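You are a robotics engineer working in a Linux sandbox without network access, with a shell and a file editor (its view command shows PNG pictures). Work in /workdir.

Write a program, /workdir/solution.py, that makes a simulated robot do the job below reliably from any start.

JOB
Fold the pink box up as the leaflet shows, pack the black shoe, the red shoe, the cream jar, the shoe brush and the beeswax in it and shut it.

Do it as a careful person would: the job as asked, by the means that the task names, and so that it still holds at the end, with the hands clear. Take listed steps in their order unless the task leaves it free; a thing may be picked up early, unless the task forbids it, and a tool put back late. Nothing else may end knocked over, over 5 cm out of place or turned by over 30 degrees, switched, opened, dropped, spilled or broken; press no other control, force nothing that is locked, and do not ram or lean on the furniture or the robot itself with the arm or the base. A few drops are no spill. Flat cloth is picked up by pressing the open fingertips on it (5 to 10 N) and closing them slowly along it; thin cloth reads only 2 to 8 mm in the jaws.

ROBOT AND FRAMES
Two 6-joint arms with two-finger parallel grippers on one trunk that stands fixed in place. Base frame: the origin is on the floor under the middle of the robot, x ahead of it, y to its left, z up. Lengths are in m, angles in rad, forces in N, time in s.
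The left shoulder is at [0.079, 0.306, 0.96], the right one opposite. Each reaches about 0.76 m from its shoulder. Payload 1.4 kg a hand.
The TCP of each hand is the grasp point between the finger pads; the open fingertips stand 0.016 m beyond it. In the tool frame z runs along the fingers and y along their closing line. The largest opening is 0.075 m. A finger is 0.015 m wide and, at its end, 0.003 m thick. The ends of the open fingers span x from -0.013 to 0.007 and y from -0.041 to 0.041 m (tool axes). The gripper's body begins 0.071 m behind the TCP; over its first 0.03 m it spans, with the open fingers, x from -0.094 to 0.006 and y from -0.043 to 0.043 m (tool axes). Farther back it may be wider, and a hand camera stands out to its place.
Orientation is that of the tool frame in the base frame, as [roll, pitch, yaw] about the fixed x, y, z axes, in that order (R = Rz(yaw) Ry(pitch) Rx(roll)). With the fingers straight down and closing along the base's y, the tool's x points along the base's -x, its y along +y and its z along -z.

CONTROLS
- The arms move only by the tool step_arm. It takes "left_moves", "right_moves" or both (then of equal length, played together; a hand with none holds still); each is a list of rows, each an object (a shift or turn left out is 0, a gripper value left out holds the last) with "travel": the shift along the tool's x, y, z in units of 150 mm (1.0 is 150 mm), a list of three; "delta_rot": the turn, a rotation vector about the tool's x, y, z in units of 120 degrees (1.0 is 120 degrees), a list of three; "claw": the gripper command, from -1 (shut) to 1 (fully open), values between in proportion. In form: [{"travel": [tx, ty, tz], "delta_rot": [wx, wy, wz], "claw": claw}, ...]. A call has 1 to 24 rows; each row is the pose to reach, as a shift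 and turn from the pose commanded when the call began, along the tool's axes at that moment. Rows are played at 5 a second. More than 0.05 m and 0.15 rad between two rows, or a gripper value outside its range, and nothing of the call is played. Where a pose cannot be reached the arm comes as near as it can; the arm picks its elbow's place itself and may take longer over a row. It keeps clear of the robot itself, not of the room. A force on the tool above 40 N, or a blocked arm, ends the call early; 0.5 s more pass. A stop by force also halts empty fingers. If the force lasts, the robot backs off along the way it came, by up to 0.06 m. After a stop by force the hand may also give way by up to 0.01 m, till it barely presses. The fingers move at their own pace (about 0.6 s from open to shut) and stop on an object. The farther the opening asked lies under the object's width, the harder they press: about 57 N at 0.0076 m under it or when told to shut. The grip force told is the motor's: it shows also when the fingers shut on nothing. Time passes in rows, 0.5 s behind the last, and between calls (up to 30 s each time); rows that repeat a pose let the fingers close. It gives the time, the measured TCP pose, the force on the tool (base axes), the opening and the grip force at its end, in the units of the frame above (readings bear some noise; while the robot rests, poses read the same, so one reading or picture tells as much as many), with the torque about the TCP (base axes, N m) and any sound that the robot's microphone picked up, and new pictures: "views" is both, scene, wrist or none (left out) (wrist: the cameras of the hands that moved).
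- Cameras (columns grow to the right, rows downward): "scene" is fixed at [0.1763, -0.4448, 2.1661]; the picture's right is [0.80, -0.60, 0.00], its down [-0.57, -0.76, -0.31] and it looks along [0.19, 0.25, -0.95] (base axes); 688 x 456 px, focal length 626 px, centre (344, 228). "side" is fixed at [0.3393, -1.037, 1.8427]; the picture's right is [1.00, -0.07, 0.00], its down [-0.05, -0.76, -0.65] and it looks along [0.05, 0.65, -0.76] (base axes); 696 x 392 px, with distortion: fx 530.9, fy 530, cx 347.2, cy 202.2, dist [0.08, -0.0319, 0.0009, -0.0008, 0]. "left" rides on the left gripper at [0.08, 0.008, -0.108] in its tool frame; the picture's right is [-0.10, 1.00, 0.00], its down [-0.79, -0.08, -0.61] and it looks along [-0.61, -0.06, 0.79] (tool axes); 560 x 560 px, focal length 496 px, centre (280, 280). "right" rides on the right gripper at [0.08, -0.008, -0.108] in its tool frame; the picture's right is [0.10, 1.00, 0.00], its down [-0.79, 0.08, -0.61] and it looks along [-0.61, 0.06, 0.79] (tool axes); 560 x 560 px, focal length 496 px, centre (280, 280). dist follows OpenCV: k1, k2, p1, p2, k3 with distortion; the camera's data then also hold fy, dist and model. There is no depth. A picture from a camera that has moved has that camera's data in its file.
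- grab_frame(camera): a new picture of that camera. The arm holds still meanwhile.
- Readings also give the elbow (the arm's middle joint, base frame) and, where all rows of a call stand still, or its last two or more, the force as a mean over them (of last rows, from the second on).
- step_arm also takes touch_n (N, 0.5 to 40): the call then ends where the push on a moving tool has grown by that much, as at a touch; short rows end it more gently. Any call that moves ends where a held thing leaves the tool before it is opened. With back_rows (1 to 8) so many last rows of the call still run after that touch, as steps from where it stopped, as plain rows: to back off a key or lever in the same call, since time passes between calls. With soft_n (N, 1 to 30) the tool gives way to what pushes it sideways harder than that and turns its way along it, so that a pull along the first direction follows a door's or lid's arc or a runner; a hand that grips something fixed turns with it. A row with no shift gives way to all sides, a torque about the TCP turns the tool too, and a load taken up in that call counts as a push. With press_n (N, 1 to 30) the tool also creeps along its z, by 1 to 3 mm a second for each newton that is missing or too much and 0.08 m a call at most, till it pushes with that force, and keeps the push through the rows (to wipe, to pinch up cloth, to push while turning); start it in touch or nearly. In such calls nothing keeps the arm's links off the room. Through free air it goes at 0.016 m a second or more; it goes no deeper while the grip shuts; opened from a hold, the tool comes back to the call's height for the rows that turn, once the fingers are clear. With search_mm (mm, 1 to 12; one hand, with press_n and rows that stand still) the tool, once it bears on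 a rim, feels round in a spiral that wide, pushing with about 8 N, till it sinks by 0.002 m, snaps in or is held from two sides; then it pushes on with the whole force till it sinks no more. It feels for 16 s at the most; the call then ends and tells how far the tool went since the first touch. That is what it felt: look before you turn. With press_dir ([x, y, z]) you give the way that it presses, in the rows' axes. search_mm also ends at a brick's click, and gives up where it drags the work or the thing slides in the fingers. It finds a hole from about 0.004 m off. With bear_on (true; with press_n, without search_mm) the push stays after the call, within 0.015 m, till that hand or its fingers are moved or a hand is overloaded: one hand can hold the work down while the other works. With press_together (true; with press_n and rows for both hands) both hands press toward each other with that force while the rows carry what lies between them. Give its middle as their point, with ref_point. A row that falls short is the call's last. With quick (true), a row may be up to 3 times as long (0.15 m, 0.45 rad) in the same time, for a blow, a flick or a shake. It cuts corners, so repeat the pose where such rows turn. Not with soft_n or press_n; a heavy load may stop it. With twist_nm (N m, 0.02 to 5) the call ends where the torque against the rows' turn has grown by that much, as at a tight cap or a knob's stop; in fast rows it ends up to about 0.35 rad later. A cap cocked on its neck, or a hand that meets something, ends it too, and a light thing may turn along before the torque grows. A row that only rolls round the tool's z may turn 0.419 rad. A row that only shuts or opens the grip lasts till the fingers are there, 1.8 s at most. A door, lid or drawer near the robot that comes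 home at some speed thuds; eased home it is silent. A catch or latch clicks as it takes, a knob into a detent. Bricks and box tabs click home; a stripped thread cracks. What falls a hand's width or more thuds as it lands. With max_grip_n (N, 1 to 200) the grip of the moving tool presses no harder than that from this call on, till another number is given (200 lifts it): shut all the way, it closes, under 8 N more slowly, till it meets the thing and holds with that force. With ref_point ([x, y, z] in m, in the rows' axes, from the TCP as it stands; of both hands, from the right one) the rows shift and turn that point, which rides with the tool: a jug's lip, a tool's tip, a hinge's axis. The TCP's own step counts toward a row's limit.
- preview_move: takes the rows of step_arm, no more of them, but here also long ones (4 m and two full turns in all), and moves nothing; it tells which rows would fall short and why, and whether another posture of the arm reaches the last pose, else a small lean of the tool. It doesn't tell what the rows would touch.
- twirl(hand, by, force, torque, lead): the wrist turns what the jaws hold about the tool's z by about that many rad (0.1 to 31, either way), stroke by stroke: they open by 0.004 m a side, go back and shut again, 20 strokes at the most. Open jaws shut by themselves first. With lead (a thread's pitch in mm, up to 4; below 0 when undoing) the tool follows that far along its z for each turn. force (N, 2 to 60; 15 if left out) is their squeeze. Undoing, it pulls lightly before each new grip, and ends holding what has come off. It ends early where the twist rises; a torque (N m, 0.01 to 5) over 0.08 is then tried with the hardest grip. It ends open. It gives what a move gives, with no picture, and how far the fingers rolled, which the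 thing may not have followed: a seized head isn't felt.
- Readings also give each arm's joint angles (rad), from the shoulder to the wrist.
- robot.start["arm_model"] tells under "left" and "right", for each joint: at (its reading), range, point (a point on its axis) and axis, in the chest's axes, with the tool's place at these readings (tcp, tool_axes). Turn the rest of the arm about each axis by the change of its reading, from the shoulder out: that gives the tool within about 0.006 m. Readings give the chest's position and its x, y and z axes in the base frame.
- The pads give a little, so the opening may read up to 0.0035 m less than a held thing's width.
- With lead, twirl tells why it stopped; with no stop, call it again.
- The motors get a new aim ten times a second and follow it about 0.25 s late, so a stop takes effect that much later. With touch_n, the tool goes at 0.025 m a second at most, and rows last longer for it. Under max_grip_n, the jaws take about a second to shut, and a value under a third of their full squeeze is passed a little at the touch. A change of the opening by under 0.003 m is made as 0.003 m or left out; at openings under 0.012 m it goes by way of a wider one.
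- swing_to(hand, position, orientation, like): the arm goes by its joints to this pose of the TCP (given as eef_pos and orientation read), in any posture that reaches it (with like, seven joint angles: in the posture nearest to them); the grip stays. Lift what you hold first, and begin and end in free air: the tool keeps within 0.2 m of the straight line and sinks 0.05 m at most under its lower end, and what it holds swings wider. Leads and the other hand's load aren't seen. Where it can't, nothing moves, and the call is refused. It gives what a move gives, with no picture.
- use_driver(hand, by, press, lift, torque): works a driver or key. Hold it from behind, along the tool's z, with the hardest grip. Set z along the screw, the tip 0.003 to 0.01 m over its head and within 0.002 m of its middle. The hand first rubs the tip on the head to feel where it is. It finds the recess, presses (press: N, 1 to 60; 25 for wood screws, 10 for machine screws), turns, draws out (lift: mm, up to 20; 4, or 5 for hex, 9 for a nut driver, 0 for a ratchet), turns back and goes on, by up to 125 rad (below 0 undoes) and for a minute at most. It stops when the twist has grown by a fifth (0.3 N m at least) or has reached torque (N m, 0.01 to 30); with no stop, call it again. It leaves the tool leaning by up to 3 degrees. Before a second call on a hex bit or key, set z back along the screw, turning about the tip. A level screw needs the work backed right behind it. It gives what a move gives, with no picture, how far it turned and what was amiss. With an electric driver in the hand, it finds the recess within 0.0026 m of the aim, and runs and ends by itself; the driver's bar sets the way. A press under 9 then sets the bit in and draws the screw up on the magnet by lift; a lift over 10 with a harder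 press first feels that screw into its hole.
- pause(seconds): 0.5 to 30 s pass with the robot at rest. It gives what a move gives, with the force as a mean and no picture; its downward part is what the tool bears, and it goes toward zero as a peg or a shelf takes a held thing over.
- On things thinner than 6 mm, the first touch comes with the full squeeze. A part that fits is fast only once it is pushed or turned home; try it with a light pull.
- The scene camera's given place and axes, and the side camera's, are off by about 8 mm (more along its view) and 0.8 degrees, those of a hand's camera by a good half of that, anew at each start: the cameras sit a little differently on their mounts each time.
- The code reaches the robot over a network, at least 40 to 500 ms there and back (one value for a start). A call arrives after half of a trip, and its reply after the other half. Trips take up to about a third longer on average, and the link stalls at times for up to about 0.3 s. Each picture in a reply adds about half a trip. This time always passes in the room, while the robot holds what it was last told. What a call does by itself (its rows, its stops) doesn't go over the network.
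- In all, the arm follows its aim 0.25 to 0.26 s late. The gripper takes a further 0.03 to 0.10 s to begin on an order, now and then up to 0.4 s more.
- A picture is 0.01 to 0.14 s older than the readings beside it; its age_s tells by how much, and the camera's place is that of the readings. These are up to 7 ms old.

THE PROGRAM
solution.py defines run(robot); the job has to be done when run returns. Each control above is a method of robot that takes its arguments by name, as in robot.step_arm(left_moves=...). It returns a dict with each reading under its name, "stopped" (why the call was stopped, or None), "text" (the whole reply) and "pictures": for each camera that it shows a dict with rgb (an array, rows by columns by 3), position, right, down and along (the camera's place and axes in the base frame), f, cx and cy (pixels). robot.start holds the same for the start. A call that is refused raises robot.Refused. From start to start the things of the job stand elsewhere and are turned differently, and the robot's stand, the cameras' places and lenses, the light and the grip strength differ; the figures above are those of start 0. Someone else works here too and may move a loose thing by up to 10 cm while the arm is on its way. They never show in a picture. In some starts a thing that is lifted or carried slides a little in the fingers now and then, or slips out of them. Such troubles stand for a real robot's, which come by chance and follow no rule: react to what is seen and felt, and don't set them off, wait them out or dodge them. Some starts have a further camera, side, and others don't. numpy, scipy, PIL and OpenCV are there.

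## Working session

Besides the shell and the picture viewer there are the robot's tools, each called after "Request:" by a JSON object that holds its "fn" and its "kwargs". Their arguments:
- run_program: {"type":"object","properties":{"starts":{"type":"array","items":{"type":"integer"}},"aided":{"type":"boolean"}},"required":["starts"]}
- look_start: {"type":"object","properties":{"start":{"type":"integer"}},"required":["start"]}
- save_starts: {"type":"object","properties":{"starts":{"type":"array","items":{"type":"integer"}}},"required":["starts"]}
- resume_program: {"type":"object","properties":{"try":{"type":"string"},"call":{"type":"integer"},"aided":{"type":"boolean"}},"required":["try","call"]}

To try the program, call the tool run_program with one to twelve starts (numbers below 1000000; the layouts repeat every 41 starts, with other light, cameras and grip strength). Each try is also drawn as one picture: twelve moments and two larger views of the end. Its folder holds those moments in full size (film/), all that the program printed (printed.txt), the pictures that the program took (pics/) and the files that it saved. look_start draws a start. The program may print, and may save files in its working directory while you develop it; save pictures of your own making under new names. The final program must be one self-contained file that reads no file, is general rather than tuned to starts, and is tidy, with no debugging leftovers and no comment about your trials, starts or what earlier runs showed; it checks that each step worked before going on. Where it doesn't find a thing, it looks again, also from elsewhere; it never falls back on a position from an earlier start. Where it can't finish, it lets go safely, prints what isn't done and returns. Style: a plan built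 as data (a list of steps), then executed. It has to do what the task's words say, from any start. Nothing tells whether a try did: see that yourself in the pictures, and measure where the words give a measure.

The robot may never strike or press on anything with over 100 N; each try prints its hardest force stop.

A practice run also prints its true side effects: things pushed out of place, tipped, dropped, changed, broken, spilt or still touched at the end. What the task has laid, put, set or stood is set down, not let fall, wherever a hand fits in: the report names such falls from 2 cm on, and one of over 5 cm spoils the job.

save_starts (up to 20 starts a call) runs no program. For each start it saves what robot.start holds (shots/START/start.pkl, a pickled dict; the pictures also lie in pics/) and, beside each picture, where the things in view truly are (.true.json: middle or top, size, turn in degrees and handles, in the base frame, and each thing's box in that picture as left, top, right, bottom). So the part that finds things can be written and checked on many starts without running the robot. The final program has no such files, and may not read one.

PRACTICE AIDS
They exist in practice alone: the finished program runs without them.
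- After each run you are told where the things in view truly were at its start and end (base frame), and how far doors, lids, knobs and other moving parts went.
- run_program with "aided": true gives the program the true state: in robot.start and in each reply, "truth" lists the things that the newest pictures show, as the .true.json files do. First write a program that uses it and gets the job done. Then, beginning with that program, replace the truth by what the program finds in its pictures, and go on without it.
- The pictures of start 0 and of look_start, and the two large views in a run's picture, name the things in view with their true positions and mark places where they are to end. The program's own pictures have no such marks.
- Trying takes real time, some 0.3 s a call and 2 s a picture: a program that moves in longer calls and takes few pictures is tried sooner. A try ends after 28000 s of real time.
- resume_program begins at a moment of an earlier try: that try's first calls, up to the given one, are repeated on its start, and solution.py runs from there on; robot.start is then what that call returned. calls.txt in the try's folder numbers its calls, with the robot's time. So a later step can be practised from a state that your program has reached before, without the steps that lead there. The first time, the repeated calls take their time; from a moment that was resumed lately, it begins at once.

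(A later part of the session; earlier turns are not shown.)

```bash
cd /workdir && python3 - <<'E'
import sys; sys.path.insert(0,'/workdir')
from ed import *
sub('c_arm.py','''    def start_from(self, tool, command):''','''    def squeeze(self):
        """Shut the jaws anew till they lie flat on the card: they stop short on a flap that gives way. Tells if they hold it."""
        for _ in range(3):
            if self.gap() > 3.3:
                self.move(*[Pose(self.goal.tool, 13.0, self.goal.force, self.goal.at)] * 2, *[self.goal] * 4)
                print("  squeezed", self.gap())  #D
        return 1 < self.gap() < 6

    def start_from(self, tool, command):''')
between('c_arm.py','    def look(self, camera):','        return View(camera','''    def look(self, camera):
        """A picture, taken when the arm that carries the camera has come to rest."""
        arm = self.arms.get(camera)
        for _ in range(4):
            before = arm and arm.read_pose()
            picture = self.call("grab_frame", camera=camera)["pictures"][camera]
            if not arm or length(apply(inverse(before) @ arm.read_pose(), np.diag([150, 150, 1])) - np.diag([150, 150, 1])).max() < 0.5:
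                break
            self.call("pause", seconds=0.5)
''')
sub('g_fold.py','''expect(1 < arm.gap() < 7, f"the {name} is not between the jaws")
        arm.move(*[clamp''','''expect(arm.squeeze(), f"the {name} is not between the jaws")
        arm.move(*[clamp''')
sub('g_fold.py','''        expect(1 < arm.gap() < 7, f"the {name} is not between the jaws")
        arm.move(*grip.through(grip.taken, grip.peak, 12), turn=7)
        cell.call("pause", seconds=5)
        show("over", grip)
        expect(arm.gap() > 1, f"the {name} slipped from the jaws")
''','''        expect(arm.squeeze(), f"the {name} is not between the jaws")
        cell.world.set_angle(name, 40, 20)
        arm.move(*grip.through(grip.taken, grip.peak, 12), turn=7)
        expect(arm.squeeze(), f"the {name} slipped from the jaws")
        cell.call("pause", seconds=5)
        show("over", grip)
''')
sub('g_fold.py','{name: 145, "back wall"','{name: 150, "back wall"')
sub('g_fold.py','arm.move(stroke.at(-20, 25, stroke.LEAN, stroke.GAP))','arm.move(stroke.at(10, 30, stroke.LEAN, stroke.GAP))')
between('g_fold.py','def raise_front(roll):','    show(95, roll)','''def loosen_front(roll):
    """Each stroke leaves the edge higher, so that the next gets farther under it."""
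    arm, frame = roll.arm, roll.frame
    meet_edge(roll, 7)
    arm.move(*[roll.rising(angle, 0) for angle in (6, 12, 18, 20, 18, 12, 6)], roll.beside(4, (-2, 0), 0), roll.beside(4), step=4)
    show("rel", roll)
    roll.frame = frame
    meet_edge(roll, 5)
    arm.move(*[roll.rising(angle, 3) for angle in range(5, 46, 5)], step=5)
    show(45, roll)
    expect(roll.push()[0] < -1.5, "the front wall slipped off the finger")
    arm.move(*[roll.rising(angle, 3, 20) for angle in range(40, 9, -10)], step=10)


def raise_front(roll, rest):
    """Stand the front wall up from the angle at which it rests, and tip the inner wall over."""
    arm = roll.arm
    arm.move(roll.beside(6), step=10)
    arm.move(*[roll.rising(angle, 9, rest, rest + 22) for angle in (*range(12, 61, 4), *range(65, 96, 5))], step=8)
''')
between('g_fold.py','    for grip in (15, 13, 16, 14, 18, 12):','class LidStroke','''    for grip in (15, 13, 16, 14, 18, 12):
        with contextlib.suppress(Stuck):
            if arm.gap() > 10:
                arm.move(*[roll.astride(0, 10)] * 6, *[roll.astride(0, 5, 22)] * 4, step=4, max_grip_n=200)
                show("pinched", roll)
            if cell.clicks < clicks + 2:
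                arm.move(*[roll.astride(0, 10)] * 2, *[roll.astride(20, 13)] * 4, step=4)
                arm.move(*[roll.astride(0, 13)] * 8, step=4, max_grip_n=grip)
                arm.move(*[roll.astride(0, 5, 22)] * 4, step=4)
                show(("pushed", grip, arm.reading("grasp_force")), roll)
        if cell.clicks >= clicks + 2:
            for crease, angle in zip(FRONT, (90, 80, 100)):
                cell.world.set_angle(crease, angle, 0.05)
            break
    arm.move(roll.astride(0, 6), *[roll.astride(28, 8)] * 4, step=4, max_grip_n=200)
    expect(cell.clicks >= clicks + 2, "the inner wall's tabs did not click into their slots")
    arm.move(roll.astride(28, 70))
    show("rel", roll)


def roll_front(cell, name, roll, hold):
    rest = cell.world.angle(name)
    with in_place(cell, roll, hold):
        cell.world.set_angle(name, 20, 30)
        if rest < 14:
            loosen_front(roll)
        raise_front(roll, max(rest, 18))
        latch_front(cell, roll)


''')
between('h_pack.py','def pick_up(cell, name, pick):','    arm.move(down, step=12)','''def aim_at(cell, view, name, pick):
    """Make sure that the thing still lies where the pick expects it, and let the pick follow it."""
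    seen = look_for(cell, view, name, pick.frame)
    if seen is None:
        del cell.things[name]
    else:
        cell.things[name] = seen
    expect(seen is not None and (apart(seen, pick.frame) < (20, 20)).all(), f"the {name} is not where it was")
    pick.frame = seen


def pick_up(cell, name, pick):
    arm = pick.arm
    park(cell, OTHER[arm.hand])
    aim_at(cell, peek(arm, apply(pick.frame, (0, 0, 15)), pick.at(HOVER, OPEN).tool), name, pick)
    travel(arm, pick.at(HOVER, pick.gap))
    arm.move(pick.at(45, pick.gap))
    if steepness(apply(arm.tool(), EYE), pick.frame[:3, 3]) > 45:
        aim_at(cell, cell.look(arm.hand), name, pick)
        arm.move(pick.at(40, pick.gap))
    arm.settle(1.5)
''')
sub('h_pack.py','arm.move(down, step=12)','arm.move(pick.at(0, pick.gap), step=12)')
sub('k_run.py','''turning=None):
        self.name, self.ways, self.act, self.least, self.after, self.turning = name, ways, act, least, after, turning or name

    def done(self, cell):
        return cell.world.angle(self.turning) >= self.least
''','''along=()):
        self.name, self.ways, self.act, self.least, self.after, self.creases = name, ways, act, least, after, (name, *along)

    def done(self, cell):
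        return min(map(cell.world.angle, self.creases)) >= self.least
''')
sub('k_run.py','80, turning="inner wall")','75, along=FRONT)')
sub('k_run.py','shut_lid, 80)','shut_lid, 80, along=["back wall"])')
sub('k_run.py','wing_ways, turn_flap, 70)','wing_ways, turn_flap, 75)')
sub('k_run.py','turns a crease till a panel stands at least at some angle.','turns a crease, and maybe others along with it, to some angle at least.')
E
grep -n "^FRONT" src/*.py; python3 dryrun.py 18 7 | cut -c1-150; cat src/i_move.py
```

```text
src/f_plan.py:5:FRONT = family("front wall") + ["left front ear", "right front ear"]
18 Traceback (most recent call last):
  File "/workdir/dryrun.p | calls 176 cpu 8 legs 3 aside 1 setbacks 0 long 0 scores 13 14 12 14 22 22 22 17
7 Traceback (most recent call last):
  File "/workdir/dryrun.p | calls 167 cpu 10 legs 3 aside 0 setbacks 0 long 0 scores 20 17 14 14 22 22 19 17
# ---------------------------------------------------------------- moving the box

def glide(stops):
    """The box's poses, at most 20 mm and 5 degrees apart, on the straight ways between places."""
    stops = np.array(stops)
    legs = [np.linspace(a, b, int(max(length((b - a)[:2]) / 20, abs(b - a)[2] / 5)) + 2)[1:] for a, b in zip(stops, stops[1:])]
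    return box_at(*np.concatenate([stops[:1], *legs]).T)


def box_room(cell, boxes):
    """The room that the box has at some poses: to the fixtures, to the robot, and before it tips off the table."""
    points = apply(boxes, surface(cell.world.angles(), lowest=0)[::2])
    rooms = [cKDTree(cell.fixtures).query(points, distance_upper_bound=40)[0] - 5, distance_to(BEAM, points), points[..., 0] - 70,
             cell.inside_table(apply(boxes, [(0, 0, 0), (0, 55, 0)])) - 30]
    return np.min([room.min(-1) for room in rooms], 0)


class Routes:
    """The ways on which the box has room to go from where it is: straight, or by a spot on which it is turned."""

    def __init__(self, cell):
        self.cell, self.start, self.spans = cell, place_of(cell.world.box()), {}
        self.least = min(10, box_room(cell, cell.world.box()) - 2)

    def clear(self, boxes):
        return box_room(self.cell, boxes) >= self.least

    def span(self, spot):
        """The least and the greatest turn that the box can make on a spot."""
        if spot not in self.spans:
            self.spans[spot] = 1, -1
            if self.clear(glide([self.start, (*spot, self.start[2])])).all():
                clear = self.clear(box_at(*spot, self.start[2] + np.arange(0, 361, 6)))
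                self.spans[spot] = 6 - 6 * np.cumprod(clear[::-1]).sum(), 6 * np.cumprod(clear).sum() - 6
        return self.spans[spot]

    def to(self, goal):
        """The box's poses on the shortest way to a goal, if there is one."""
        start, goal, options = self.start, place_of(goal), []
        turn = wrap(goal[2] - start[2])
        for turn in (turn, turn - np.copysign(360, turn)):
            options += [(turn, None)] + [(turn, spot) for spot in itertools.product(range(300, 501, 25), range(-160, 241, 40))]

        def stops(turn, spot):
            return np.array([start] + ([(*spot, start[2]), (*spot, start[2] + turn)] if spot else []) + [(*goal[:2], start[2] + turn)])

        for turn, spot in sorted(options, key=lambda option: length(np.diff(stops(*option), axis=0) * (1, 1, 4)).sum()):
            if spot is None or self.span(spot)[0] <= turn <= self.span(spot)[1]:
                if self.clear(glide(stops(turn, spot)[-2:])).all():
                    return glide(stops(turn, spot))


class Press:
    """Shut fingertips that press on a spot of the flat blank and take it along."""

    FORCE, DRAG = 9.0, 0.4
    SPOTS = [(panel.format(end), (sign * x, y)) for sign, end in zip((-1, 1), ENDS) for panel, x, y in (
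        ("inner wall", 100, -140), ("front wall", 105, -91), ("{} front ear", 142, -94), ("{} back ear", 142, 88),
        ("back wall", 105, 88), ("{} wing", 133, 175), ("lid", 95, 130), ("lid", 95, 215), ("lid flap", 85, 252))]

    def __init__(self, arm, spot, lean):
        self.arm, self.spot, self.lean = arm, np.array([*spot, CARD]), lean

    def at(self, box, height=0.0, way=None):
        """Over the spot, or pressing on it and dragging it some way."""
        point, end = apply(box, self.spot) + (0, 0, height), np.array([-FINGER_END * np.sign(self.lean), 0, TIP])
        force = (0, 0, 0) if way is None else self.FORCE * (self.DRAG * unit(way) - (0, 0, 1))
        return Pose(shift(*point) @ upright(self.arm.hand, point, self.lean) @ shift(*-end), 0.0, force, end)

    def along(self, boxes):
        return [self.at(box, 0, way) for box, way in zip(boxes, np.gradient(apply(boxes, self.spot), axis=0))]


def best_slide(cell, boxes):
    """The two presses that can take the blank farthest through a row of poses, and how many poses that is."""
    angles, options = cell.world.angles(), {}
    flat = [spot for panel, spot in Press.SPOTS if apply(unfold(np.eye(4), angles)[panel], (*spot, 0))[2] < 1.5]
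    for hand, arm in cell.arms.items():
        presses = [Press(arm, spot, lean) for spot in flat for lean in (0, 15, 30)]
        poses = stack([stack([press.at(boxes[0], 60), *press.along(boxes)]) for press in presses])
        room, filled = sweep(arm, poses, cell.fixtures)
        room[:, 1:] = np.minimum(room[:, 1:], hand_clearance(inverse(boxes) @ poses.tool[:, 1:], poses.gap[:, 1:], surface(angles)))
        options[hand] = list(zip(presses, np.minimum.accumulate(room, 1), filled))
    pairs = []
    for (this, this_room, these), (that, that_room, those) in itertools.product(*options.values()):
        span, room = length(this.spot - that.spot), np.minimum(this_room, that_room)
        if span > 150 and room[2] > 5:
            cost = max(300 - span, 0) / 15 + (this.lean + that.lean) / 10
            pairs.append(((room > 5).sum() - 1, min(room[room > 5][-1], 12) - cost, [this, that], these, those))
    best = (1, 0, None)
    for count, score, presses, these, those in sorted(pairs, key=lambda pair: pair[:2], reverse=True):
        if count > best[0]:
            clear = np.minimum.accumulate(between(these, those)) > 12
            best = max(best, (min(count, clear.sum() - 1), score, presses), key=lambda option: option[:2])
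    return best[0], best[2]


def slide(cell, presses, boxes):
    def move(poses, **options):
        cell.move({press.arm: poses(press) for press in presses}, **options)

    park(cell)
    for press in presses:
        travel(press.arm, press.at(boxes[0], 60))
    check_box(cell, HANDS)
    move(lambda press: [press.at(boxes[0], 8)], step=20)
    move(lambda press: [press.at(boxes[0]), press.at(boxes[0], 0, np.zeros(3)), press.along(boxes)[0]], step=6)
    move(lambda press: press.along(boxes)[1:], step=11)
    cell.world.set_box(boxes[-1], 8, 3)
    move(lambda press: [press.at(boxes[-1], 0, np.zeros(3)), press.at(boxes[-1]), Pose(raised(press.arm, press.at(boxes[-1]).tool, 60))], step=12)


def best_carry(cell, boxes):
    """The pinch that can take the box farthest through a row of poses, and how many poses that is."""
    angles, best = cell.world.angles(), (1, -np.inf, None)
    sides = [f"{end} side" for end in ENDS if angles[f"{end} side"] > 75]
    walls = [crease_frame(angles, name) @ ry(4) @ shift(y=y, z=23) @ rz(90) for name in sides for y in (-35, 0, 35)]
    ways = Ways(pinches(walls, CARD) + (front_pinches(-70, 0, 70) if angles["inner wall"] > 80 else []),
                np.r_[surface(angles, sides + FRONT), cell.contents()])
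    for arm in cell.arms.values():
        rooms = dict(zip(ways.ways, ways.room))
        for count, box in enumerate(boxes, 1):
            rooms = {way: min(room, rooms[way]) for way, room, _ in ways.open_to(arm, box, cell.fixtures) if way in rooms and room > 5}
            if not rooms:
                break
            way = max(rooms, key=lambda way: rooms[way] - way.cost)
            best = max(best, (count, rooms[way] - way.cost, way.given(arm, boxes[0])), key=lambda option: option[:2])
    return best[0], best[2]


def carry(cell, pinch, boxes):
    with in_place(cell, pinch) as arm:
        take_hold(pinch)
        start = inverse(cell.world.box())
        arm.move(*[pinch.at(0, 1).moved(box @ start) for box in boxes[1:]], step=14, turn=5)
        arm.settle(1.5)
        pinch.frame = boxes[-1]
        cell.world.set_box(boxes[-1], 6, 2)
        let_go(pinch)


def bring_box(cell, goal):
    """Take the box to a goal leg by leg: by a wall if one stands, else by pressing on it."""
    for _ in range(8):
        if (apart(cell.world.box(), goal) < (10, 4)).all():
            return
        boxes = Routes(cell).to(goal)
        expect(boxes is not None, "the box has no way to where it should go")
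        walled = any(cell.world.angle(f"{end} side") > 75 for end in ENDS)
        count, means = (best_carry if walled else best_slide)(cell, boxes)
        expect(count > 1, "the hands cannot move the box on")
        print("== leg", place_of(boxes[0]), place_of(boxes[count - 1]), count, "of", len(boxes), means.arm.hand if walled else [(p.spot[:2], p.lean) for p in means])  #D
        start, leg = inverse(boxes[0]), boxes[:count]
        poses = [means.at(0).moved(box @ start) for box in leg] if walled else [pose for press in means for pose in press.along(leg)]
        if not make_room(cell, Space(cell, boxes, poses)):
            (carry if walled else slide)(cell, means, leg)
        survey(cell)
    raise Stuck("the box does not get to where it should go")
```

```bash
cd /workdir && sed -i 's/75, along=FRONT)/75, along=["inner wall"])/' src/k_run.py && sed -i 's/for crease, angle in zip(FRONT, (90, 80, 100)):/for crease, angle in zip(family("front wall"), (90, 80, 100)):/' src/g_fold.py && tail -8 v/dry_18.txt; cat dryrun.py
```

```text
  File "/tmp/dry_src.py", line 2338, in done
    return min(map(cell.world.angle, self.creases)) >= self.least
           ~~~^^^^^^^^^^^^^^^^^^^^^^^^^^^^^^^^^^^^^
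  File "/tmp/dry_src.py", line 688, in angle
    return self.state[self.ANGLE[name]]
                      ~~~~~~~~~~^^^^^^
KeyError: 'left tab'

# python3 dryrun.py N [N...]: the whole plan against an ideal robot, with the surroundings seen in saved start N
import json, pickle, sys, time, os, traceback
src = ''.join(open('/workdir/src/' + f).read() for f in sorted(os.listdir('/workdir/src')) if f.endswith('.py')) + open('/workdir/dev.py').read()
open('/tmp/dry_src.py', 'w').write(src); exec(compile(src, '/tmp/dry_src.py', 'exec'))
verbose = os.environ.get('V')
class R:
    class Refused(Exception): pass
_rp = Arm.read_pose
Arm.read_pose = lambda s: forward(s.hand, s.plan(s.goal)[0]) if hasattr(s, 'trim') else _rp(s)
Arm.gap = lambda s: max(s.goal.gap, 2) if hasattr(s, 'trim') else 75
Arm.push = lambda s: s.goal.force
Arm.resume0 = Arm.resume
def _res(s):
    if not hasattr(s, 'trim'): s.resume0()
Arm.resume = _res
def fake(s, name, **a):
    DEV.calls += 1
    for k in ('left_moves', 'right_moves'):
        last = np.eye(4)
        for m in a.get(k, []):
            p = nudge(np.r_[np.array(m['travel'])*150, np.array(m['delta_rot'])*120]); d = inverse(last) @ p; last = p
            if not (np.linalg.norm(d[:3,3]) < 50 and np.linalg.norm(turn_of(d)) < 8.59): LOG.append('ROW TOO LONG %s %s %s' % (d[:3,3], turn_of(d), [f.name for f in traceback.extract_stack()[-6:-1]]))
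    return dict(stopped=None, text='')
Cell.call = fake
LOG = []
def print(*a):
    if not str(a[0]).startswith((' ', 'CHECK')): LOG.append(' '.join(map(str, a)))
def truth_world(cell, n):
    T = {t['name']: t for t in json.load(open(f'/workdir/shots/{n}/pics/000_scene.true.json'))['things']}
    cell.near_edge, cell.left_edge, leaf, _ = pickle.load(open('/workdir/v/layouts.pkl', 'rb'))[int(n) if int(n) != 37 else 1]
    b = T['pink box inside']; cell.world.state[:3] = b['top'][0] * 1000, b['top'][1] * 1000, b['yaw']
    lasts = [(cell.near_edge + x, cell.left_edge + y) for x in (135, 280) for y in (-902, -990, -1075)]
    cell.fixtures = np.concatenate([apply(box_at(*leaf), LEAFLET)] + [apply(box_at(*l, 0), grid(range(-40, 41, 10), range(-24, 25, 8), (2, 28, 55))) for l in (lasts[:3] + lasts[4:])])
    for k in THINGS:
        t = T[k]; cell.things[k] = box_at(*(np.array(t['centre'][:2]) * 1000), t['yaw'] + (0 if t['size'][0] >= t['size'][1] else 90))
    cell.look = lambda c: None
def survey(cell, surroundings=False):
    if not len(cell.fixtures):
        truth_world(cell, R.n)
        LOG.append('near %.0f left %.0f box %s %s' % (cell.near_edge, cell.left_edge, cell.world.state[:3], {n[:3]: np.round(place_of(p)).astype(int).tolist() for n, p in cell.things.items()}))
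    park(cell); take_stock(cell)
def calibrate(cell, hand):
    for p in calibration_views(cell, hand, 14)[:7]: travel(cell.arms[hand], p)
    cell.arms[hand].calibrated = True
check_box = show = checkpoint = lambda *a: None
Sweep.feel_lid0 = Sweep.feel_lid
Sweep.feel_lid = lambda s, lean=45: (s.feel_lid0()[0] - 0.19 * length(s.arm.push()), s.feel_lid0()[1])
_shut = shut_lid
def _s(cell, *a):
    _shut(cell, *a); cell.world.set_angle('lid', 90, 1); cell.world.set_angle('back wall', 90, 1)
PLAN[-1][2][0].act = _s
look_for = lambda cell, view, name, expected: expected
def expect(c, t):
    if not c and any(k in t for k in ('no place', 'no way', 'cannot')): raise Stuck(t)
_withdraw = withdraw
def withdraw(cell):
    e = sys.exc_info()[2]
    if e: LOG.append('      at ' + ' '.join('%s:%d' % (f.name, f.lineno) for f in traceback.extract_tb(e)[2:]))
    for a in cell.arms.values(): a.load = None
    _withdraw(cell)
for n in sys.argv[1:] if __name__ == '__main__' else ():
    R.n = n; R.start = pickle.load(open(f'/workdir/shots/{n}/start.pkl', 'rb')); LOG.clear(); DEV.calls = DEV.stage = 0
    t = time.time()
    try: run(R())
    except Exception: LOG.append(traceback.format_exc())
    open(f'/workdir/v/dry_{n}.txt', 'w').write('\n'.join(LOG) + '\n')
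    if verbose: _print('\n'.join(LOG))
    sc = [int(l.split('score ')[1].split()[0]) for l in LOG if l.startswith('== DO')]
    _print(n, LOG[-1][:60].strip(), '| calls', DEV.calls, 'cpu %.0f' % (time.time()-t), 'legs', sum('== leg' in l for l in LOG), 'aside', sum('== aside' in l for l in LOG), 'setbacks', sum('Setback' in l for l in LOG), 'long', sum('TOO LONG' in l for l in LOG), 'scores', *sc, flush=True)
```

```bash
cd /workdir && python3 - <<'E'
import sys; sys.path.insert(0,'/workdir')
from ed import *
sub('g_fold.py','for crease, angle in zip(family("front wall"), (90, 80, 100)):','for crease, angle in (("front wall", 90), ("wall top", 80), ("inner wall", 100)):')
E
python3 dryrun.py 18 7 | cut -c1-150; ./mk.sh empty.py; (./alldry.sh > v/alldry.out 2>&1 &)
```

```text
18 Not done: fold the front wall up, over and into its slots; r | calls 602 cpu 10 legs 3 aside 1 setbacks 0 long 0 scores 13 14 12 14 22 22 22 17 14 
7 Not done: fold the front wall up, over and into its slots; r | calls 606 cpu 14 legs 3 aside 1 setbacks 0 long 0 scores 20 17 14 14 22 22 19 17 14 1
```

```bash
cd /workdir && pkill -f alldry; pkill xargs; pkill -f dryrun; sed -i "s/^    DEV.calls += 1$/    DEV.calls += 1; s.clicks += 2 * (a.get('max_grip_n') == 15)/" dryrun.py && python3 dryrun.py 18 7 | cut -c1-150; (./alldry.sh > v/alldry.out 2>&1 &)
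```

```text
18 The box is folded, packed and shut. | calls 437 cpu 14 legs 7 aside 6 setbacks 0 long 0 scores 13 14 12 14 22 22 22 17 14 22 13 13 19 22 17 15 14 1
7 The box is folded, packed and shut. | calls 445 cpu 17 legs 8 aside 5 setbacks 0 long 0 scores 20 17 14 14 22 22 19 17 14 22 13 14 16 22 15 15 12 17
```

Request:
{"fn": "run_program", "kwargs": {"starts": [0,22,7,4,13,3,21,8], "aided": true}}

```text
start 0: the program ran to its end; ended at 1465 s after 798 calls; force stops 0; side effects: none; picture: runs/104_start0/film.png
truly, at the start (base frame, m): pink box middle [0.485, -0.171, 0.741], turned -10.0 degrees; black shoe middle [0.433, 0.234, 0.755], turned 76.0 degrees; pink box inside top [0.486, -0.169, 0.743], turned -10.0 degrees; red shoe middle [0.579, 0.262, 0.755], turned 170.0 degrees; cream jar middle [0.422, -0.427, 0.755], turned 22.0 degrees; shoe brush middle [0.709, -0.358, 0.753], turned -76.0 degrees; beeswax middle [0.328, -0.376, 0.751], turned -150.0 degrees; red last forepart middle [0.427, -0.63, 0.767], turned -90.0 degrees; orange last forepart middle [0.426, -0.545, 0.767], turned -90.0 degrees; green last forepart middle [0.426, -0.715, 0.767], turned -90.0 degrees; yellow last forepart middle [0.571, -0.63, 0.767], turned -90.0 degrees; blue last forepart middle [0.571, -0.715, 0.767], turned -90.0 degrees; pink box inner wall middle [0.463, -0.306, 0.741], turned to 0.0 degrees (shut 90.0, open 0.0); pink box left front ear middle [0.33, -0.237, 0.741], turned to 0.0 degrees (shut 90.0, open 0.0); pink box left lid wing middle [0.384, 0.026, 0.741], turned to 0.0 degrees (shut 90.0, open 0.0); pink box wall top middle [0.466, -0.283, 0.741], turned to -0.0 degrees (shut 90.0, open 0.0)
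truly, at the end (base frame, m): pink box middle [0.395, -0.087, 0.741], turned 150.0 degrees; black shoe middle [0.365, -0.045, 0.758], turned 58.0 degrees; pink box inside top [0.395, -0.089, 0.743], turned 150.0 degrees; red shoe middle [0.344, -0.09, 0.758], turned 67.0 degrees; cream jar middle [0.47, -0.113, 0.758], turned 34.0 degrees; shoe brush middle [0.426, -0.151, 0.756], turned -119.0 degrees; beeswax middle [0.438, -0.087, 0.754], turned 59.0 degrees; orange last forepart middle [0.426, -0.545, 0.767], turned -90.0 degrees; red last forepart middle [0.427, -0.63, 0.767], turned -90.0 degrees; green last forepart middle [0.426, -0.715, 0.767], turned -90.0 degrees; yellow last forepart middle [0.571, -0.63, 0.767], turned -90.0 degrees
truly, parts that move: pink box inner wall turns from 90 (shut) to 0 (open) degrees: 0 at the start, 0 to 109.6 on the way, 101 at the end; pink box left front ear turns from 90 (shut) to 0 (open) degrees: 0 at the start, -35.7 to 152.6 on the way, 89.5 at the end; pink box left lid wing turns from 90 (shut) to 0 (open) degrees: 0 at the start, 0 to 148.9 on the way, 87.2 at the end; pink box wall top turns from 90 (shut) to 0 (open) degrees: -0 at the start, -0.1 to 98.4 on the way, 77.7 at the end; pink box left back ear turns from 90 (shut) to 0 (open) degrees: 0 at the start, -36.3 to 152.9 on the way, 89.5 at the end; pink box lid flap turns from 90 (shut) to 0 (open) degrees: 0 at the start, 0 to 116.3 on the way, 83.7 at the end; pink box lid turns from 90 (shut) to 0 (open) degrees: -0 at the start, -3.8 to 95.8 on the way, 95.8 at the end; pink box back wall turns from 90 (shut) to 0 (open) degrees: -0 at the start, -0.2 to 90.6 on the way, 87.1 at the end
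Setback: the left side slipped off the finger
The box is folded, packed and shut.

start 22: the program ran to its end; ended at 1776 s after 1047 calls; force stops 0; side effects: none; picture: runs/104_start22/film.png
truly, at the start (base frame, m): pink box middle [0.398, -0.135, 0.741], turned -166.0 degrees; black shoe middle [0.522, 0.179, 0.755], turned -105.0 degrees; pink box inside top [0.398, -0.137, 0.743], turned -166.0 degrees; red shoe middle [0.352, 0.156, 0.755], turned 172.0 degrees; cream jar middle [0.477, -0.497, 0.755], turned -161.0 degrees; shoe brush middle [0.257, -0.568, 0.753], turned -62.0 degrees; beeswax middle [0.358, -0.461, 0.751], turned -105.0 degrees; pink box inner wall middle [0.365, -0.002, 0.741], turned to 0.0 degrees (shut 90.0, open 0.0); pink box wall top middle [0.371, -0.025, 0.741], turned to -0.0 degrees (shut 90.0, open 0.0); pink box right front ear middle [0.238, -0.081, 0.741], turned to 0.0 degrees (shut 90.0, open 0.0); pink box front wall middle [0.376, -0.048, 0.741], turned to -0.0 degrees (shut 90.0, open 0.0); pink box right side middle [0.26, -0.169, 0.741], turned to 0.0 degrees (shut 90.0, open 0.0); orange last forepart middle [0.326, -0.645, 0.767], turned -90.0 degrees; pink box left front ear middle [0.514, -0.012, 0.741], turned to 0.0 degrees (shut 90.0, open 0.0); red last forepart middle [0.327, -0.73, 0.767], turned -90.0 degrees; pink box right back ear middle [0.282, -0.256, 0.741], turned to 0.0 degrees (shut 90.0, open 0.0)
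truly, at the end (base frame, m): pink box middle [0.317, -0.071, 0.741], turned -180.0 degrees; black shoe middle [0.266, -0.046, 0.758], turned -87.0 degrees; pink box inside top [0.317, -0.073, 0.743], turned -180.0 degrees; red shoe middle [0.273, -0.102, 0.758], turned 91.0 degrees; cream jar middle [0.401, -0.051, 0.758], turned -126.0 degrees; shoe brush middle [0.374, -0.111, 0.756], turned 92.0 degrees; beeswax middle [0.351, -0.053, 0.754], turned -88.0 degrees; orange last forepart middle [0.326, -0.645, 0.767], turned -90.0 degrees; red last forepart middle [0.327, -0.73, 0.767], turned -90.0 degrees; green last forepart middle [0.326, -0.815, 0.767], turned -90.0 degrees; yellow last forepart middle [0.471, -0.73, 0.767], turned -90.0 degrees; blue last forepart middle [0.471, -0.815, 0.767], turned -90.0 degrees; pink box lid middle [0.317, -0.152, 0.837], turned to 50.2 degrees (shut 90.0, open 0.0); pink box right lid wing middle [0.199, -0.137, 0.836], turned to 87.2 degrees (shut 90.0, open 0.0)
truly, parts that move: pink box inner wall turns from 90 (shut) to 0 (open) degrees: 0 at the start, -0.1 to 112 on the way, 102.8 at the end; pink box wall top turns from 90 (shut) to 0 (open) degrees: -0 at the start, -0.1 to 98.5 on the way, 75.9 at the end; pink box right front ear turns from 90 (shut) to 0 (open) degrees: 0 at the start, -31.7 to 153.4 on the way, 89.5 at the end; pink box front wall turns from 90 (shut) to 0 (open) degrees: -0 at the start, -0 to 91.4 on the way, 89.5 at the end; pink box right side turns from 90 (shut) to 0 (open) degrees: 0 at the start, 0 to 149 on the way, 88.4 at the end; pink box left front ear turns from 90 (shut) to 0 (open) degrees: 0 at the start, -20.3 to 152.1 on the way, 89.5 at the end; pink box right back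 ear turns from 90 (shut) to 0 (open) degrees: 0 at the start, -32.3 to 144.7 on the way, 85.5 at the end; pink box right lid wing turns from 90 (shut) to 0 (open) degrees: 0 at the start, 0 to 149.6 on the way, 87.2 at the end
Setback: a move was stopped (stopped in row 1 (left hand): the arm was blocked (hand on something outside); the commanded pose is now the measured one)
Setback: an arm cannot follow its way
Setback: the cream jar is not where it was
Setback: the lid did not stay folded
Setback: the fingers did not hook over the lid's rim
Setback: the fingers did not hook over the lid's rim
Setback: the fingers did not hook over the lid's rim
Setback: the fingers did not hook over the lid's rim
Setback: the fingers did not hook over the lid's rim
Setback: the fingers did not hook over the lid's rim
Setback: the fingers did not hook over the lid's rim
Setback: the fingers did not hook over the lid's rim
Not done: shut the lid

start 7: the program ran to its end; ended at 1733 s after 978 calls; force stops 0; side effects: none; picture: runs/104_start7/film.png
truly, at the start (base frame, m): pink box middle [0.485, -0.169, 0.741], turned 12.0 degrees; black shoe middle [0.36, 0.208, 0.755], turned -85.0 degrees; pink box inside top [0.485, -0.168, 0.743], turned 12.0 degrees; red shoe middle [0.583, 0.215, 0.755], turned 178.0 degrees; cream jar middle [0.438, -0.402, 0.755], turned 103.0 degrees; shoe brush middle [0.62, -0.454, 0.753], turned -61.0 degrees; beeswax middle [0.522, -0.384, 0.751], turned 82.0 degrees; pink box left lid wing middle [0.319, -0.024, 0.741], turned to 0.0 degrees (shut 90.0, open 0.0); pink box left back ear middle [0.328, -0.112, 0.741], turned to 0.0 degrees (shut 90.0, open 0.0); pink box lid middle [0.449, 0.001, 0.741], turned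 to 0.0 degrees (shut 90.0, open 0.0); pink box lid flap middle [0.432, 0.08, 0.741], turned to 0.0 degrees (shut 90.0, open 0.0); pink box back wall middle [0.466, -0.081, 0.741], turned to -0.0 degrees (shut 90.0, open 0.0); pink box left side middle [0.346, -0.199, 0.741], turned to 0.0 degrees (shut 90.0, open 0.0); orange last forepart middle [0.376, -0.595, 0.767], turned -90.0 degrees; red last forepart middle [0.377, -0.68, 0.767], turned -90.0 degrees; pink box right lid wing middle [0.577, 0.031, 0.741], turned to 0.0 degrees (shut 90.0, open 0.0)
truly, at the end (base frame, m): pink box middle [0.311, 0.098, 0.741], turned -179.0 degrees; black shoe middle [0.261, 0.12, 0.758], turned -86.0 degrees; pink box inside top [0.312, 0.096, 0.743], turned -179.0 degrees; red shoe middle [0.267, 0.063, 0.758], turned 84.0 degrees; cream jar middle [0.395, 0.131, 0.758], turned -87.0 degrees; shoe brush middle [0.376, 0.064, 0.756], turned -89.0 degrees; beeswax middle [0.347, 0.123, 0.754], turned -87.0 degrees; orange last forepart middle [0.376, -0.595, 0.767], turned -90.0 degrees; red last forepart middle [0.377, -0.68, 0.767], turned -90.0 degrees; green last forepart middle [0.376, -0.765, 0.767], turned -90.0 degrees; yellow last forepart middle [0.521, -0.68, 0.767], turned -90.0 degrees; blue last forepart middle [0.521, -0.765, 0.767], turned -90.0 degrees
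truly, parts that move: pink box left lid wing turns from 90 (shut) to 0 (open) degrees: 0 at the start, 0 to 148.8 on the way, 86.7 at the end; pink box left back ear turns from 90 (shut) to 0 (open) degrees: 0 at the start, -31.1 to 152.7 on the way, 89.4 at the end; pink box lid turns from 90 (shut) to 0 (open) degrees: 0 at the start, -1 to 45.5 on the way, 24 at the end; pink box lid flap turns from 90 (shut) to 0 (open) degrees: 0 at the start, 0 to 136 on the way, 80 at the end; pink box back wall turns from 90 (shut) to 0 (open) degrees: -0 at the start, -2.1 to 91.5 on the way, 49.8 at the end; pink box left side turns from 90 (shut) to 0 (open) degrees: 0 at the start, 0 to 148.8 on the way, 88.3 at the end; pink box right lid wing turns from 90 (shut) to 0 (open) degrees: 0 at the start, 0 to 148.5 on the way, 72.6 at the end; pink box left front ear turns from 90 (shut) to 0 (open) degrees: 0 at the start, -30.5 to 153.1 on the way, 89.5 at the end
Setback: the black shoe is not between the jaws
Setback: the shoe brush did not come down to its place
Setback: the box cannot be made out
Setback: the lid did not stay folded
Setback: the box cannot be made out
Setback: the fingers did not hook over the lid's rim
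Setback: the lid's flap would not go in
Setback: the hand did not get hold of the box
Setback: the hand did not get hold of the box
Setback: the hand did not get hold of the box
Setback: the hand did not get hold of the box
Not done: shut the lid

start 4: the program ran to its end; ended at 1432 s after 731 calls; force stops 0; side effects: none; picture: runs/104_start4/film.png
truly, at the start (base frame, m): pink box middle [0.318, -0.143, 0.741], turned -171.0 degrees; black shoe middle [0.446, 0.13, 0.755], turned 124.0 degrees; pink box inside top [0.319, -0.145, 0.743], turned -171.0 degrees; red shoe middle [0.406, 0.236, 0.755], turned -104.0 degrees; cream jar middle [0.51, -0.239, 0.755], turned 85.0 degrees; shoe brush middle [0.269, -0.491, 0.753], turned 12.0 degrees; beeswax middle [0.525, -0.425, 0.751], turned 84.0 degrees; pink box inner wall middle [0.297, -0.008, 0.741], turned to 0.0 degrees (shut 90.0, open 0.0); pink box wall top middle [0.301, -0.031, 0.741], turned to -0.0 degrees (shut 90.0, open 0.0); pink box front wall middle [0.304, -0.054, 0.741], turned to -0.0 degrees (shut 90.0, open 0.0); pink box back wall middle [0.333, -0.232, 0.741], turned to -0.0 degrees (shut 90.0, open 0.0); pink box lid middle [0.346, -0.315, 0.741], turned to 0.0 degrees (shut 90.0, open 0.0); pink box right front ear middle [0.164, -0.075, 0.741], turned to 0.0 degrees (shut 90.0, open 0.0); pink box right back ear middle [0.192, -0.253, 0.741], turned to 0.0 degrees (shut 90.0, open 0.0); pink box right lid wing middle [0.215, -0.338, 0.741], turned to 0.0 degrees (shut 90.0, open 0.0); pink box left front ear middle [0.444, -0.031, 0.741], turned to 0.0 degrees (shut 90.0, open 0.0)
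truly, at the end (base frame, m): pink box middle [0.331, 0.035, 0.741], turned -179.0 degrees; black shoe middle [0.378, 0.058, 0.758], turned -90.0 degrees; pink box inside top [0.331, 0.034, 0.743], turned -179.0 degrees; red shoe middle [0.38, 0.001, 0.758], turned -92.0 degrees; cream jar middle [0.248, 0.053, 0.758], turned 1.0 degrees; shoe brush middle [0.269, -0.004, 0.756], turned 91.0 degrees; beeswax middle [0.296, 0.054, 0.754], turned -89.0 degrees; orange last forepart middle [0.276, -0.595, 0.767], turned -90.0 degrees; red last forepart middle [0.277, -0.68, 0.767], turned -90.0 degrees; green last forepart middle [0.276, -0.765, 0.767], turned -90.0 degrees; yellow last forepart middle [0.421, -0.68, 0.767], turned -90.0 degrees; blue last forepart middle [0.421, -0.765, 0.767], turned -90.0 degrees
truly, parts that move: pink box inner wall turns from 90 (shut) to 0 (open) degrees: 0 at the start, -0.1 to 109 on the way, 101.6 at the end; pink box wall top turns from 90 (shut) to 0 (open) degrees: -0 at the start, -0.1 to 97.7 on the way, 77.1 at the end; pink box front wall turns from 90 (shut) to 0 (open) degrees: -0 at the start, -3.2 to 91.4 on the way, 89.5 at the end; pink box back wall turns from 90 (shut) to 0 (open) degrees: -0 at the start, -8.1 to 90.7 on the way, 71.1 at the end; pink box lid turns from 90 (shut) to 0 (open) degrees: 0 at the start, -0.9 to 84.7 on the way, 61.1 at the end; pink box right front ear turns from 90 (shut) to 0 (open) degrees: 0 at the start, -40.2 to 151.9 on the way, 89.5 at the end; pink box right back ear turns from 90 (shut) to 0 (open) degrees: 0 at the start, -40.7 to 152.6 on the way, 89.6 at the end; pink box right lid wing turns from 90 (shut) to 0 (open) degrees: 0 at the start, -0.1 to 150.2 on the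 way, 88.1 at the end
Setback: an arm cannot follow its way
The box is folded, packed and shut.

start 13: the program ran to its end; ended at 1604 s after 1036 calls; force stops 0; side effects: none; picture: runs/104_start13/film.png
truly, at the start (base frame, m): pink box middle [0.389, -0.031, 0.741], turned 83.0 degrees; black shoe middle [0.304, 0.188, 0.755], turned -98.0 degrees; pink box inside top [0.387, -0.031, 0.743], turned 83.0 degrees; red shoe middle [0.495, 0.293, 0.755], turned -88.0 degrees; cream jar middle [0.281, -0.302, 0.755], turned 167.0 degrees; shoe brush middle [0.376, -0.294, 0.753], turned -69.0 degrees; beeswax middle [0.474, -0.319, 0.751], turned -65.0 degrees; orange last forepart middle [0.326, -0.495, 0.767], turned -90.0 degrees; pink box right lid wing middle [0.23, 0.123, 0.741], turned to 0.0 degrees (shut 90.0, open 0.0); pink box right back ear middle [0.319, 0.121, 0.741], turned to 0.0 degrees (shut 90.0, open 0.0); red last forepart middle [0.327, -0.58, 0.767], turned -90.0 degrees; pink box lid middle [0.216, -0.009, 0.741], turned to -0.0 degrees (shut 90.0, open 0.0); pink box back wall middle [0.3, -0.02, 0.741], turned to -0.0 degrees (shut 90.0, open 0.0); pink box right side middle [0.407, 0.11, 0.741], turned to 0.0 degrees (shut 90.0, open 0.0); pink box lid flap middle [0.136, 0.002, 0.741], turned to -0.0 degrees (shut 90.0, open 0.0); green last forepart middle [0.326, -0.665, 0.767], turned -90.0 degrees
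truly, at the end (base frame, m): pink box middle [0.313, -0.017, 0.741], turned 0.0 degrees; black shoe middle [0.362, -0.041, 0.758], turned 91.0 degrees; pink box inside top [0.313, -0.015, 0.743], turned 0.0 degrees; red shoe middle [0.355, 0.016, 0.758], turned 91.0 degrees; cream jar middle [0.228, -0.033, 0.758], turned 99.0 degrees; shoe brush middle [0.252, 0.024, 0.756], turned -90.0 degrees; beeswax middle [0.279, -0.034, 0.754], turned 92.0 degrees; red last forepart middle [0.327, -0.58, 0.767], turned -90.0 degrees; orange last forepart middle [0.326, -0.495, 0.767], turned -90.0 degrees; green last forepart middle [0.326, -0.665, 0.767], turned -90.0 degrees; yellow last forepart middle [0.471, -0.58, 0.767], turned -90.0 degrees; blue last forepart middle [0.471, -0.665, 0.767], turned -90.0 degrees
truly, parts that move: pink box right lid wing turns from 90 (shut) to 0 (open) degrees: 0 at the start, 0 to 148.3 on the way, 86.5 at the end; pink box right back ear turns from 90 (shut) to 0 (open) degrees: 0 at the start, -27.8 to 149.2 on the way, 87 at the end; pink box lid turns from 90 (shut) to 0 (open) degrees: -0 at the start, -1.6 to 86.6 on the way, 49.2 at the end; pink box back wall turns from 90 (shut) to 0 (open) degrees: -0 at the start, -2.6 to 90.8 on the way, 52.3 at the end; pink box right side turns from 90 (shut) to 0 (open) degrees: 0 at the start, 0 to 147.8 on the way, 88.2 at the end; pink box lid flap turns from 90 (shut) to 0 (open) degrees: -0 at the start, -0 to 116.3 on the way, 54.4 at the end; pink box left back ear turns from 90 (shut) to 0 (open) degrees: 0 at the start, -27.9 to 152.1 on the way, 88 at the end; pink box left side turns from 90 (shut) to 0 (open) degrees: 0 at the start, 0 to 148 on the way, 88.2 at the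 end
Setback: an arm cannot follow its way
Setback: a move was stopped (stopped in row 5 (right hand): the held thing left the tool; the commanded pose is now the measured one)
Setback: the lid did not stay folded
Setback: the fingers did not hook over the lid's rim
Setback: the fingers did not hook over the lid's rim
Setback: the fingers did not hook over the lid's rim
Setback: the fingers did not hook over the lid's rim
Setback: the fingers did not hook over the lid's rim
Setback: the fingers did not hook over the lid's rim
Setback: the fingers did not hook over the lid's rim
Setback: the fingers did not hook over the lid's rim
Not done: shut the lid

start 3: the program ran to its end; ended at 1806 s after 1021 calls; force stops 0; side effects: none; picture: runs/104_start3/film.png
truly, at the start (base frame, m): pink box middle [0.441, -0.044, 0.741], turned 5.0 degrees; black shoe middle [0.668, 0.235, 0.755], turned -164.0 degrees; pink box inside top [0.441, -0.042, 0.743], turned 5.0 degrees; red shoe middle [0.498, 0.294, 0.755], turned -121.0 degrees; cream jar middle [0.452, -0.285, 0.755], turned -104.0 degrees; shoe brush middle [0.581, -0.284, 0.753], turned -113.0 degrees; beeswax middle [0.681, -0.281, 0.751], turned 173.0 degrees; pink box left lid wing middle [0.293, 0.119, 0.741], turned to 0.0 degrees (shut 90.0, open 0.0); pink box left front ear middle [0.309, -0.149, 0.741], turned to 0.0 degrees (shut 90.0, open 0.0); pink box inner wall middle [0.454, -0.181, 0.741], turned to 0.0 degrees (shut 90.0, open 0.0); pink box left back ear middle [0.292, 0.031, 0.741], turned to 0.0 degrees (shut 90.0, open 0.0); pink box wall top middle [0.452, -0.157, 0.741], turned to -0.0 degrees (shut 90.0, open 0.0); pink box lid middle [0.425, 0.129,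 0.741], turned to -0.0 degrees (shut 90.0, open 0.0); pink box front wall middle [0.45, -0.134, 0.741], turned to -0.0 degrees (shut 90.0, open 0.0); pink box lid flap middle [0.417, 0.209, 0.741], turned to 0.0 degrees (shut 90.0, open 0.0); pink box back wall middle [0.433, 0.045, 0.741], turned to -0.0 degrees (shut 90.0, open 0.0)
truly, at the end (base frame, m): pink box middle [0.374, 0.043, 0.741], turned 29.0 degrees; black shoe middle [0.426, 0.046, 0.758], turned 121.0 degrees; pink box inside top [0.373, 0.044, 0.743], turned 29.0 degrees; red shoe middle [0.398, 0.097, 0.758], turned 119.0 degrees; cream jar middle [0.311, -0.015, 0.758], turned -160.0 degrees; shoe brush middle [0.298, 0.046, 0.756], turned 124.0 degrees; beeswax middle [0.355, 0.008, 0.754], turned -60.0 degrees; red last forepart middle [0.427, -0.53, 0.767], turned -90.0 degrees; green last forepart middle [0.426, -0.615, 0.767], turned -90.0 degrees; orange last forepart middle [0.426, -0.445, 0.767], turned -90.0 degrees; yellow last forepart middle [0.571, -0.53, 0.767], turned -90.0 degrees; blue last forepart middle [0.571, -0.615, 0.767], turned -90.0 degrees
truly, parts that move: pink box left lid wing turns from 90 (shut) to 0 (open) degrees: 0 at the start, -0.4 to 150.6 on the way, 88 at the end; pink box left front ear turns from 90 (shut) to 0 (open) degrees: 0 at the start, -33.5 to 152.2 on the way, 89.5 at the end; pink box inner wall turns from 90 (shut) to 0 (open) degrees: 0 at the start, -0.1 to 110.4 on the way, 104.2 at the end; pink box left back ear turns from 90 (shut) to 0 (open) degrees: 0 at the start, -34 to 151.5 on the way, 87.8 at the end; pink box wall top turns from 90 (shut) to 0 (open) degrees: -0 at the start, -0 to 98.3 on the way, 74.4 at the end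; pink box lid turns from 90 (shut) to 0 (open) degrees: -0 at the start, -1.6 to 87.1 on the way, 49.1 at the end; pink box front wall turns from 90 (shut) to 0 (open) degrees: -0 at the start, -0.3 to 91.4 on the way, 89.5 at the end; pink box lid flap turns from 90 (shut) to 0 (open) degrees: 0 at the start, 0 to 117 on the way, 54.9 at the end
Setback: the box cannot be made out
Setback: the lid did not stay folded
Setback: the fingers did not hook over the lid's rim
Setback: the fingers did not hook over the lid's rim
Setback: the fingers did not hook over the lid's rim
Setback: the fingers did not hook over the lid's rim
Setback: the fingers did not hook over the lid's rim
Setback: the fingers did not hook over the lid's rim
Setback: the fingers did not hook over the lid's rim
Not done: shut the lid

start 21: the program ran to its end; ended at 1532 s after 905 calls; force stops 0; side effects: none; picture: runs/104_start21/film.png
truly, at the start (base frame, m): pink box middle [0.353, -0.163, 0.741], turned -4.0 degrees; black shoe middle [0.452, 0.184, 0.755], turned 130.0 degrees; pink box inside top [0.353, -0.161, 0.743], turned -4.0 degrees; red shoe middle [0.195, 0.19, 0.755], turned 11.0 degrees; cream jar middle [0.241, -0.394, 0.755], turned 174.0 degrees; shoe brush middle [0.505, -0.409, 0.753], turned 174.0 degrees; beeswax middle [0.355, -0.457, 0.751], turned -112.0 degrees; orange last forepart middle [0.276, -0.595, 0.767], turned -90.0 degrees; red last forepart middle [0.277, -0.68, 0.767], turned -90.0 degrees; pink box left lid wing middle [0.233, 0.023, 0.741], turned to 0.0 degrees (shut 90.0, open 0.0); pink box left back ear middle [0.218, -0.064, 0.741], turned to 0.0 degrees (shut 90.0, open 0.0); pink box lid middle [0.365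, 0.011, 0.741], turned to -0.0 degrees (shut 90.0, open 0.0); pink box back wall middle [0.359, -0.073, 0.741], turned to -0.0 degrees (shut 90.0, open 0.0); green last forepart middle [0.276, -0.765, 0.767], turned -90.0 degrees; pink box lid flap middle [0.37, 0.091, 0.741], turned to 0.0 degrees (shut 90.0, open 0.0); pink box left side middle [0.211, -0.153, 0.741], turned to 0.0 degrees (shut 90.0, open 0.0)
truly, at the end (base frame, m): pink box middle [0.321, -0.042, 0.741], turned 168.0 degrees; black shoe middle [0.276, -0.009, 0.758], turned 79.0 degrees; pink box inside top [0.321, -0.044, 0.743], turned 168.0 degrees; red shoe middle [0.271, -0.062, 0.758], turned 81.0 degrees; cream jar middle [0.41, -0.038, 0.758], turned -164.0 degrees; shoe brush middle [0.381, -0.093, 0.756], turned 79.0 degrees; beeswax middle [0.361, -0.025, 0.754], turned 79.0 degrees; orange last forepart middle [0.276, -0.595, 0.767], turned -90.0 degrees; red last forepart middle [0.277, -0.68, 0.767], turned -90.0 degrees; green last forepart middle [0.276, -0.765, 0.767], turned -90.0 degrees; yellow last forepart middle [0.421, -0.68, 0.767], turned -90.0 degrees; blue last forepart middle [0.421, -0.765, 0.767], turned -90.0 degrees
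truly, parts that move: pink box left lid wing turns from 90 (shut) to 0 (open) degrees: 0 at the start, 0 to 148.5 on the way, 86.8 at the end; pink box left back ear turns from 90 (shut) to 0 (open) degrees: 0 at the start, -29.5 to 149.1 on the way, 87 at the end; pink box lid turns from 90 (shut) to 0 (open) degrees: -0 at the start, -2.1 to 84.3 on the way, 48 at the end; pink box back wall turns from 90 (shut) to 0 (open) degrees: -0 at the start, -0.5 to 90.7 on the way, 49.3 at the end; pink box lid flap turns from 90 (shut) to 0 (open) degrees: 0 at the start, -0.1 to 116.9 on the way, 54.5 at the end; pink box left side turns from 90 (shut) to 0 (open) degrees: 0 at the start, 0 to 148.4 on the way, 88.5 at the end; pink box inner wall turns from 90 (shut) to 0 (open) degrees: 0 at the start, 0 to 111.2 on the way, 101.2 at the end; pink box wall top turns from 90 (shut) to 0 (open) degrees: -0 at the start, -0.3 to 97.1 on the way, 77.6 at the end
Setback: the right wing is not between the jaws
Setback: the box is not where it was
Setback: the lid did not stay folded
Setback: the hand did not get hold of the box
Setback: the hand did not get hold of the box
Setback: the hand did not get hold of the box
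Setback: the hand did not get hold of the box
Setback: the box is not where it was
Setback: the hand did not get hold of the box
Setback: the hand did not get hold of the box
Setback: the hand did not get hold of the box
Not done: shut the lid

start 8: the program ran to its end; ended at 972 s after 610 calls; force stops 0; side effects: none; picture: runs/104_start8/film.png
truly, at the start (base frame, m): pink box middle [0.448, -0.113, 0.741], turned -9.0 degrees; black shoe middle [0.326, 0.24, 0.755], turned 161.0 degrees; pink box inside top [0.448, -0.111, 0.743], turned -9.0 degrees; red shoe middle [0.476, 0.307, 0.755], turned 16.0 degrees; cream jar middle [0.582, -0.389, 0.755], turned 127.0 degrees; shoe brush middle [0.335, -0.324, 0.753], turned 19.0 degrees; beeswax middle [0.319, -0.42, 0.751], turned 46.0 degrees; pink box left lid wing middle [0.344, 0.082, 0.741], turned to 0.0 degrees (shut 90.0, open 0.0); pink box left back ear middle [0.321, -0.003, 0.741], turned to 0.0 degrees (shut 90.0, open 0.0); pink box inner wall middle [0.428, -0.248, 0.741], turned to 0.0 degrees (shut 90.0, open 0.0); pink box wall top middle [0.431, -0.225, 0.741], turned to -0.0 degrees (shut 90.0, open 0.0); orange last forepart middle [0.376, -0.495, 0.767], turned -90.0 degrees; pink box front wall middle [0.435, -0.201, 0.741], turned to -0.0 degrees (shut 90.0, open 0.0); pink box left side middle [0.307, -0.091, 0.741], turned to 0.0 degrees (shut 90.0, open 0.0); pink box left front ear middle [0.294, -0.182, 0.741], turned to 0.0 degrees (shut 90.0, open 0.0); pink box lid middle [0.474, 0.06, 0.741], turned to -0.0 degrees (shut 90.0, open 0.0)
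truly, at the end (base frame, m): pink box middle [0.386, -0.053, 0.742], turned -180.0 degrees; black shoe middle [0.322, 0.374, 0.755], turned -89.0 degrees; pink box inside top [0.386, -0.054, 0.743], turned -180.0 degrees; red shoe middle [0.498, 0.375, 0.755], turned -88.0 degrees; cream jar middle [0.582, -0.389, 0.755], turned 127.0 degrees; shoe brush middle [0.451, -0.405, 0.753], turned 80.0 degrees; beeswax middle [0.319, -0.42, 0.751], turned 46.0 degrees; red last forepart middle [0.377, -0.58, 0.767], turned -90.0 degrees; orange last forepart middle [0.376, -0.495, 0.767], turned -90.0 degrees; green last forepart middle [0.376, -0.665, 0.767], turned -90.0 degrees; yellow last forepart middle [0.521, -0.58, 0.767], turned -90.0 degrees; pink box lid flap middle [0.387, -0.307, 0.742], turned to 0.3 degrees (shut 90.0, open 0.0); blue last forepart middle [0.521, -0.665, 0.767], turned -90.0 degrees; pink box right lid wing middle [0.254, -0.23, 0.742], turned to 0.2 degrees (shut 90.0, open 0.0); pink box lid middle [0.387, -0.227, 0.741], turned to 0.0 degrees (shut 90.0, open 0.0)
truly, parts that move: pink box left lid wing turns from 90 (shut) to 0 (open) degrees: 0 at the start, -0.1 to 0.2 on the way, 0.1 at the end; pink box left back ear turns from 90 (shut) to 0 (open) degrees: 0 at the start, -40 to 0.1 on the way, -18.5 at the end; pink box inner wall turns from 90 (shut) to 0 (open) degrees: 0 at the start, 0 to 0 on the way, -0 at the end; pink box wall top turns from 90 (shut) to 0 (open) degrees: -0 at the start, -0 to 0.4 on the way, 0.3 at the end; pink box front wall turns from 90 (shut) to 0 (open) degrees: -0 at the start, -0.1 to 0.4 on the way, 0.3 at the end; pink box left side turns from 90 (shut) to 0 (open) degrees: 0 at the start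, 0 to 150.8 on the way, 85.9 at the end; pink box left front ear turns from 90 (shut) to 0 (open) degrees: 0 at the start, -39.5 to 152.9 on the way, 89.5 at the end; pink box lid turns from 90 (shut) to 0 (open) degrees: -0 at the start, -0.1 to 0.8 on the way, 0 at the end
Setback: an arm cannot follow its way
Setback: the right side slipped off the finger
Setback: the right front ear is not between the jaws
Setback: the right front ear is not between the jaws
Setback: the hand did not get hold of the box
Setback: the hand did not get hold of the box
Setback: the right front ear is not between the jaws
Setback: the right front ear is not between the jaws
Setback: the right front ear is not between the jaws
Setback: the right front ear is not between the jaws
Setback: the hand did not get hold of the box
Setback: the hand did not get hold of the box
Setback: the hand did not get hold of the box
Not done: fold the four ears in; fold the front wall up, over and into its slots; raise the back wall with the lid; fold the lid's wings in; fold the lid's flap in; pack the things; shut the lid
```

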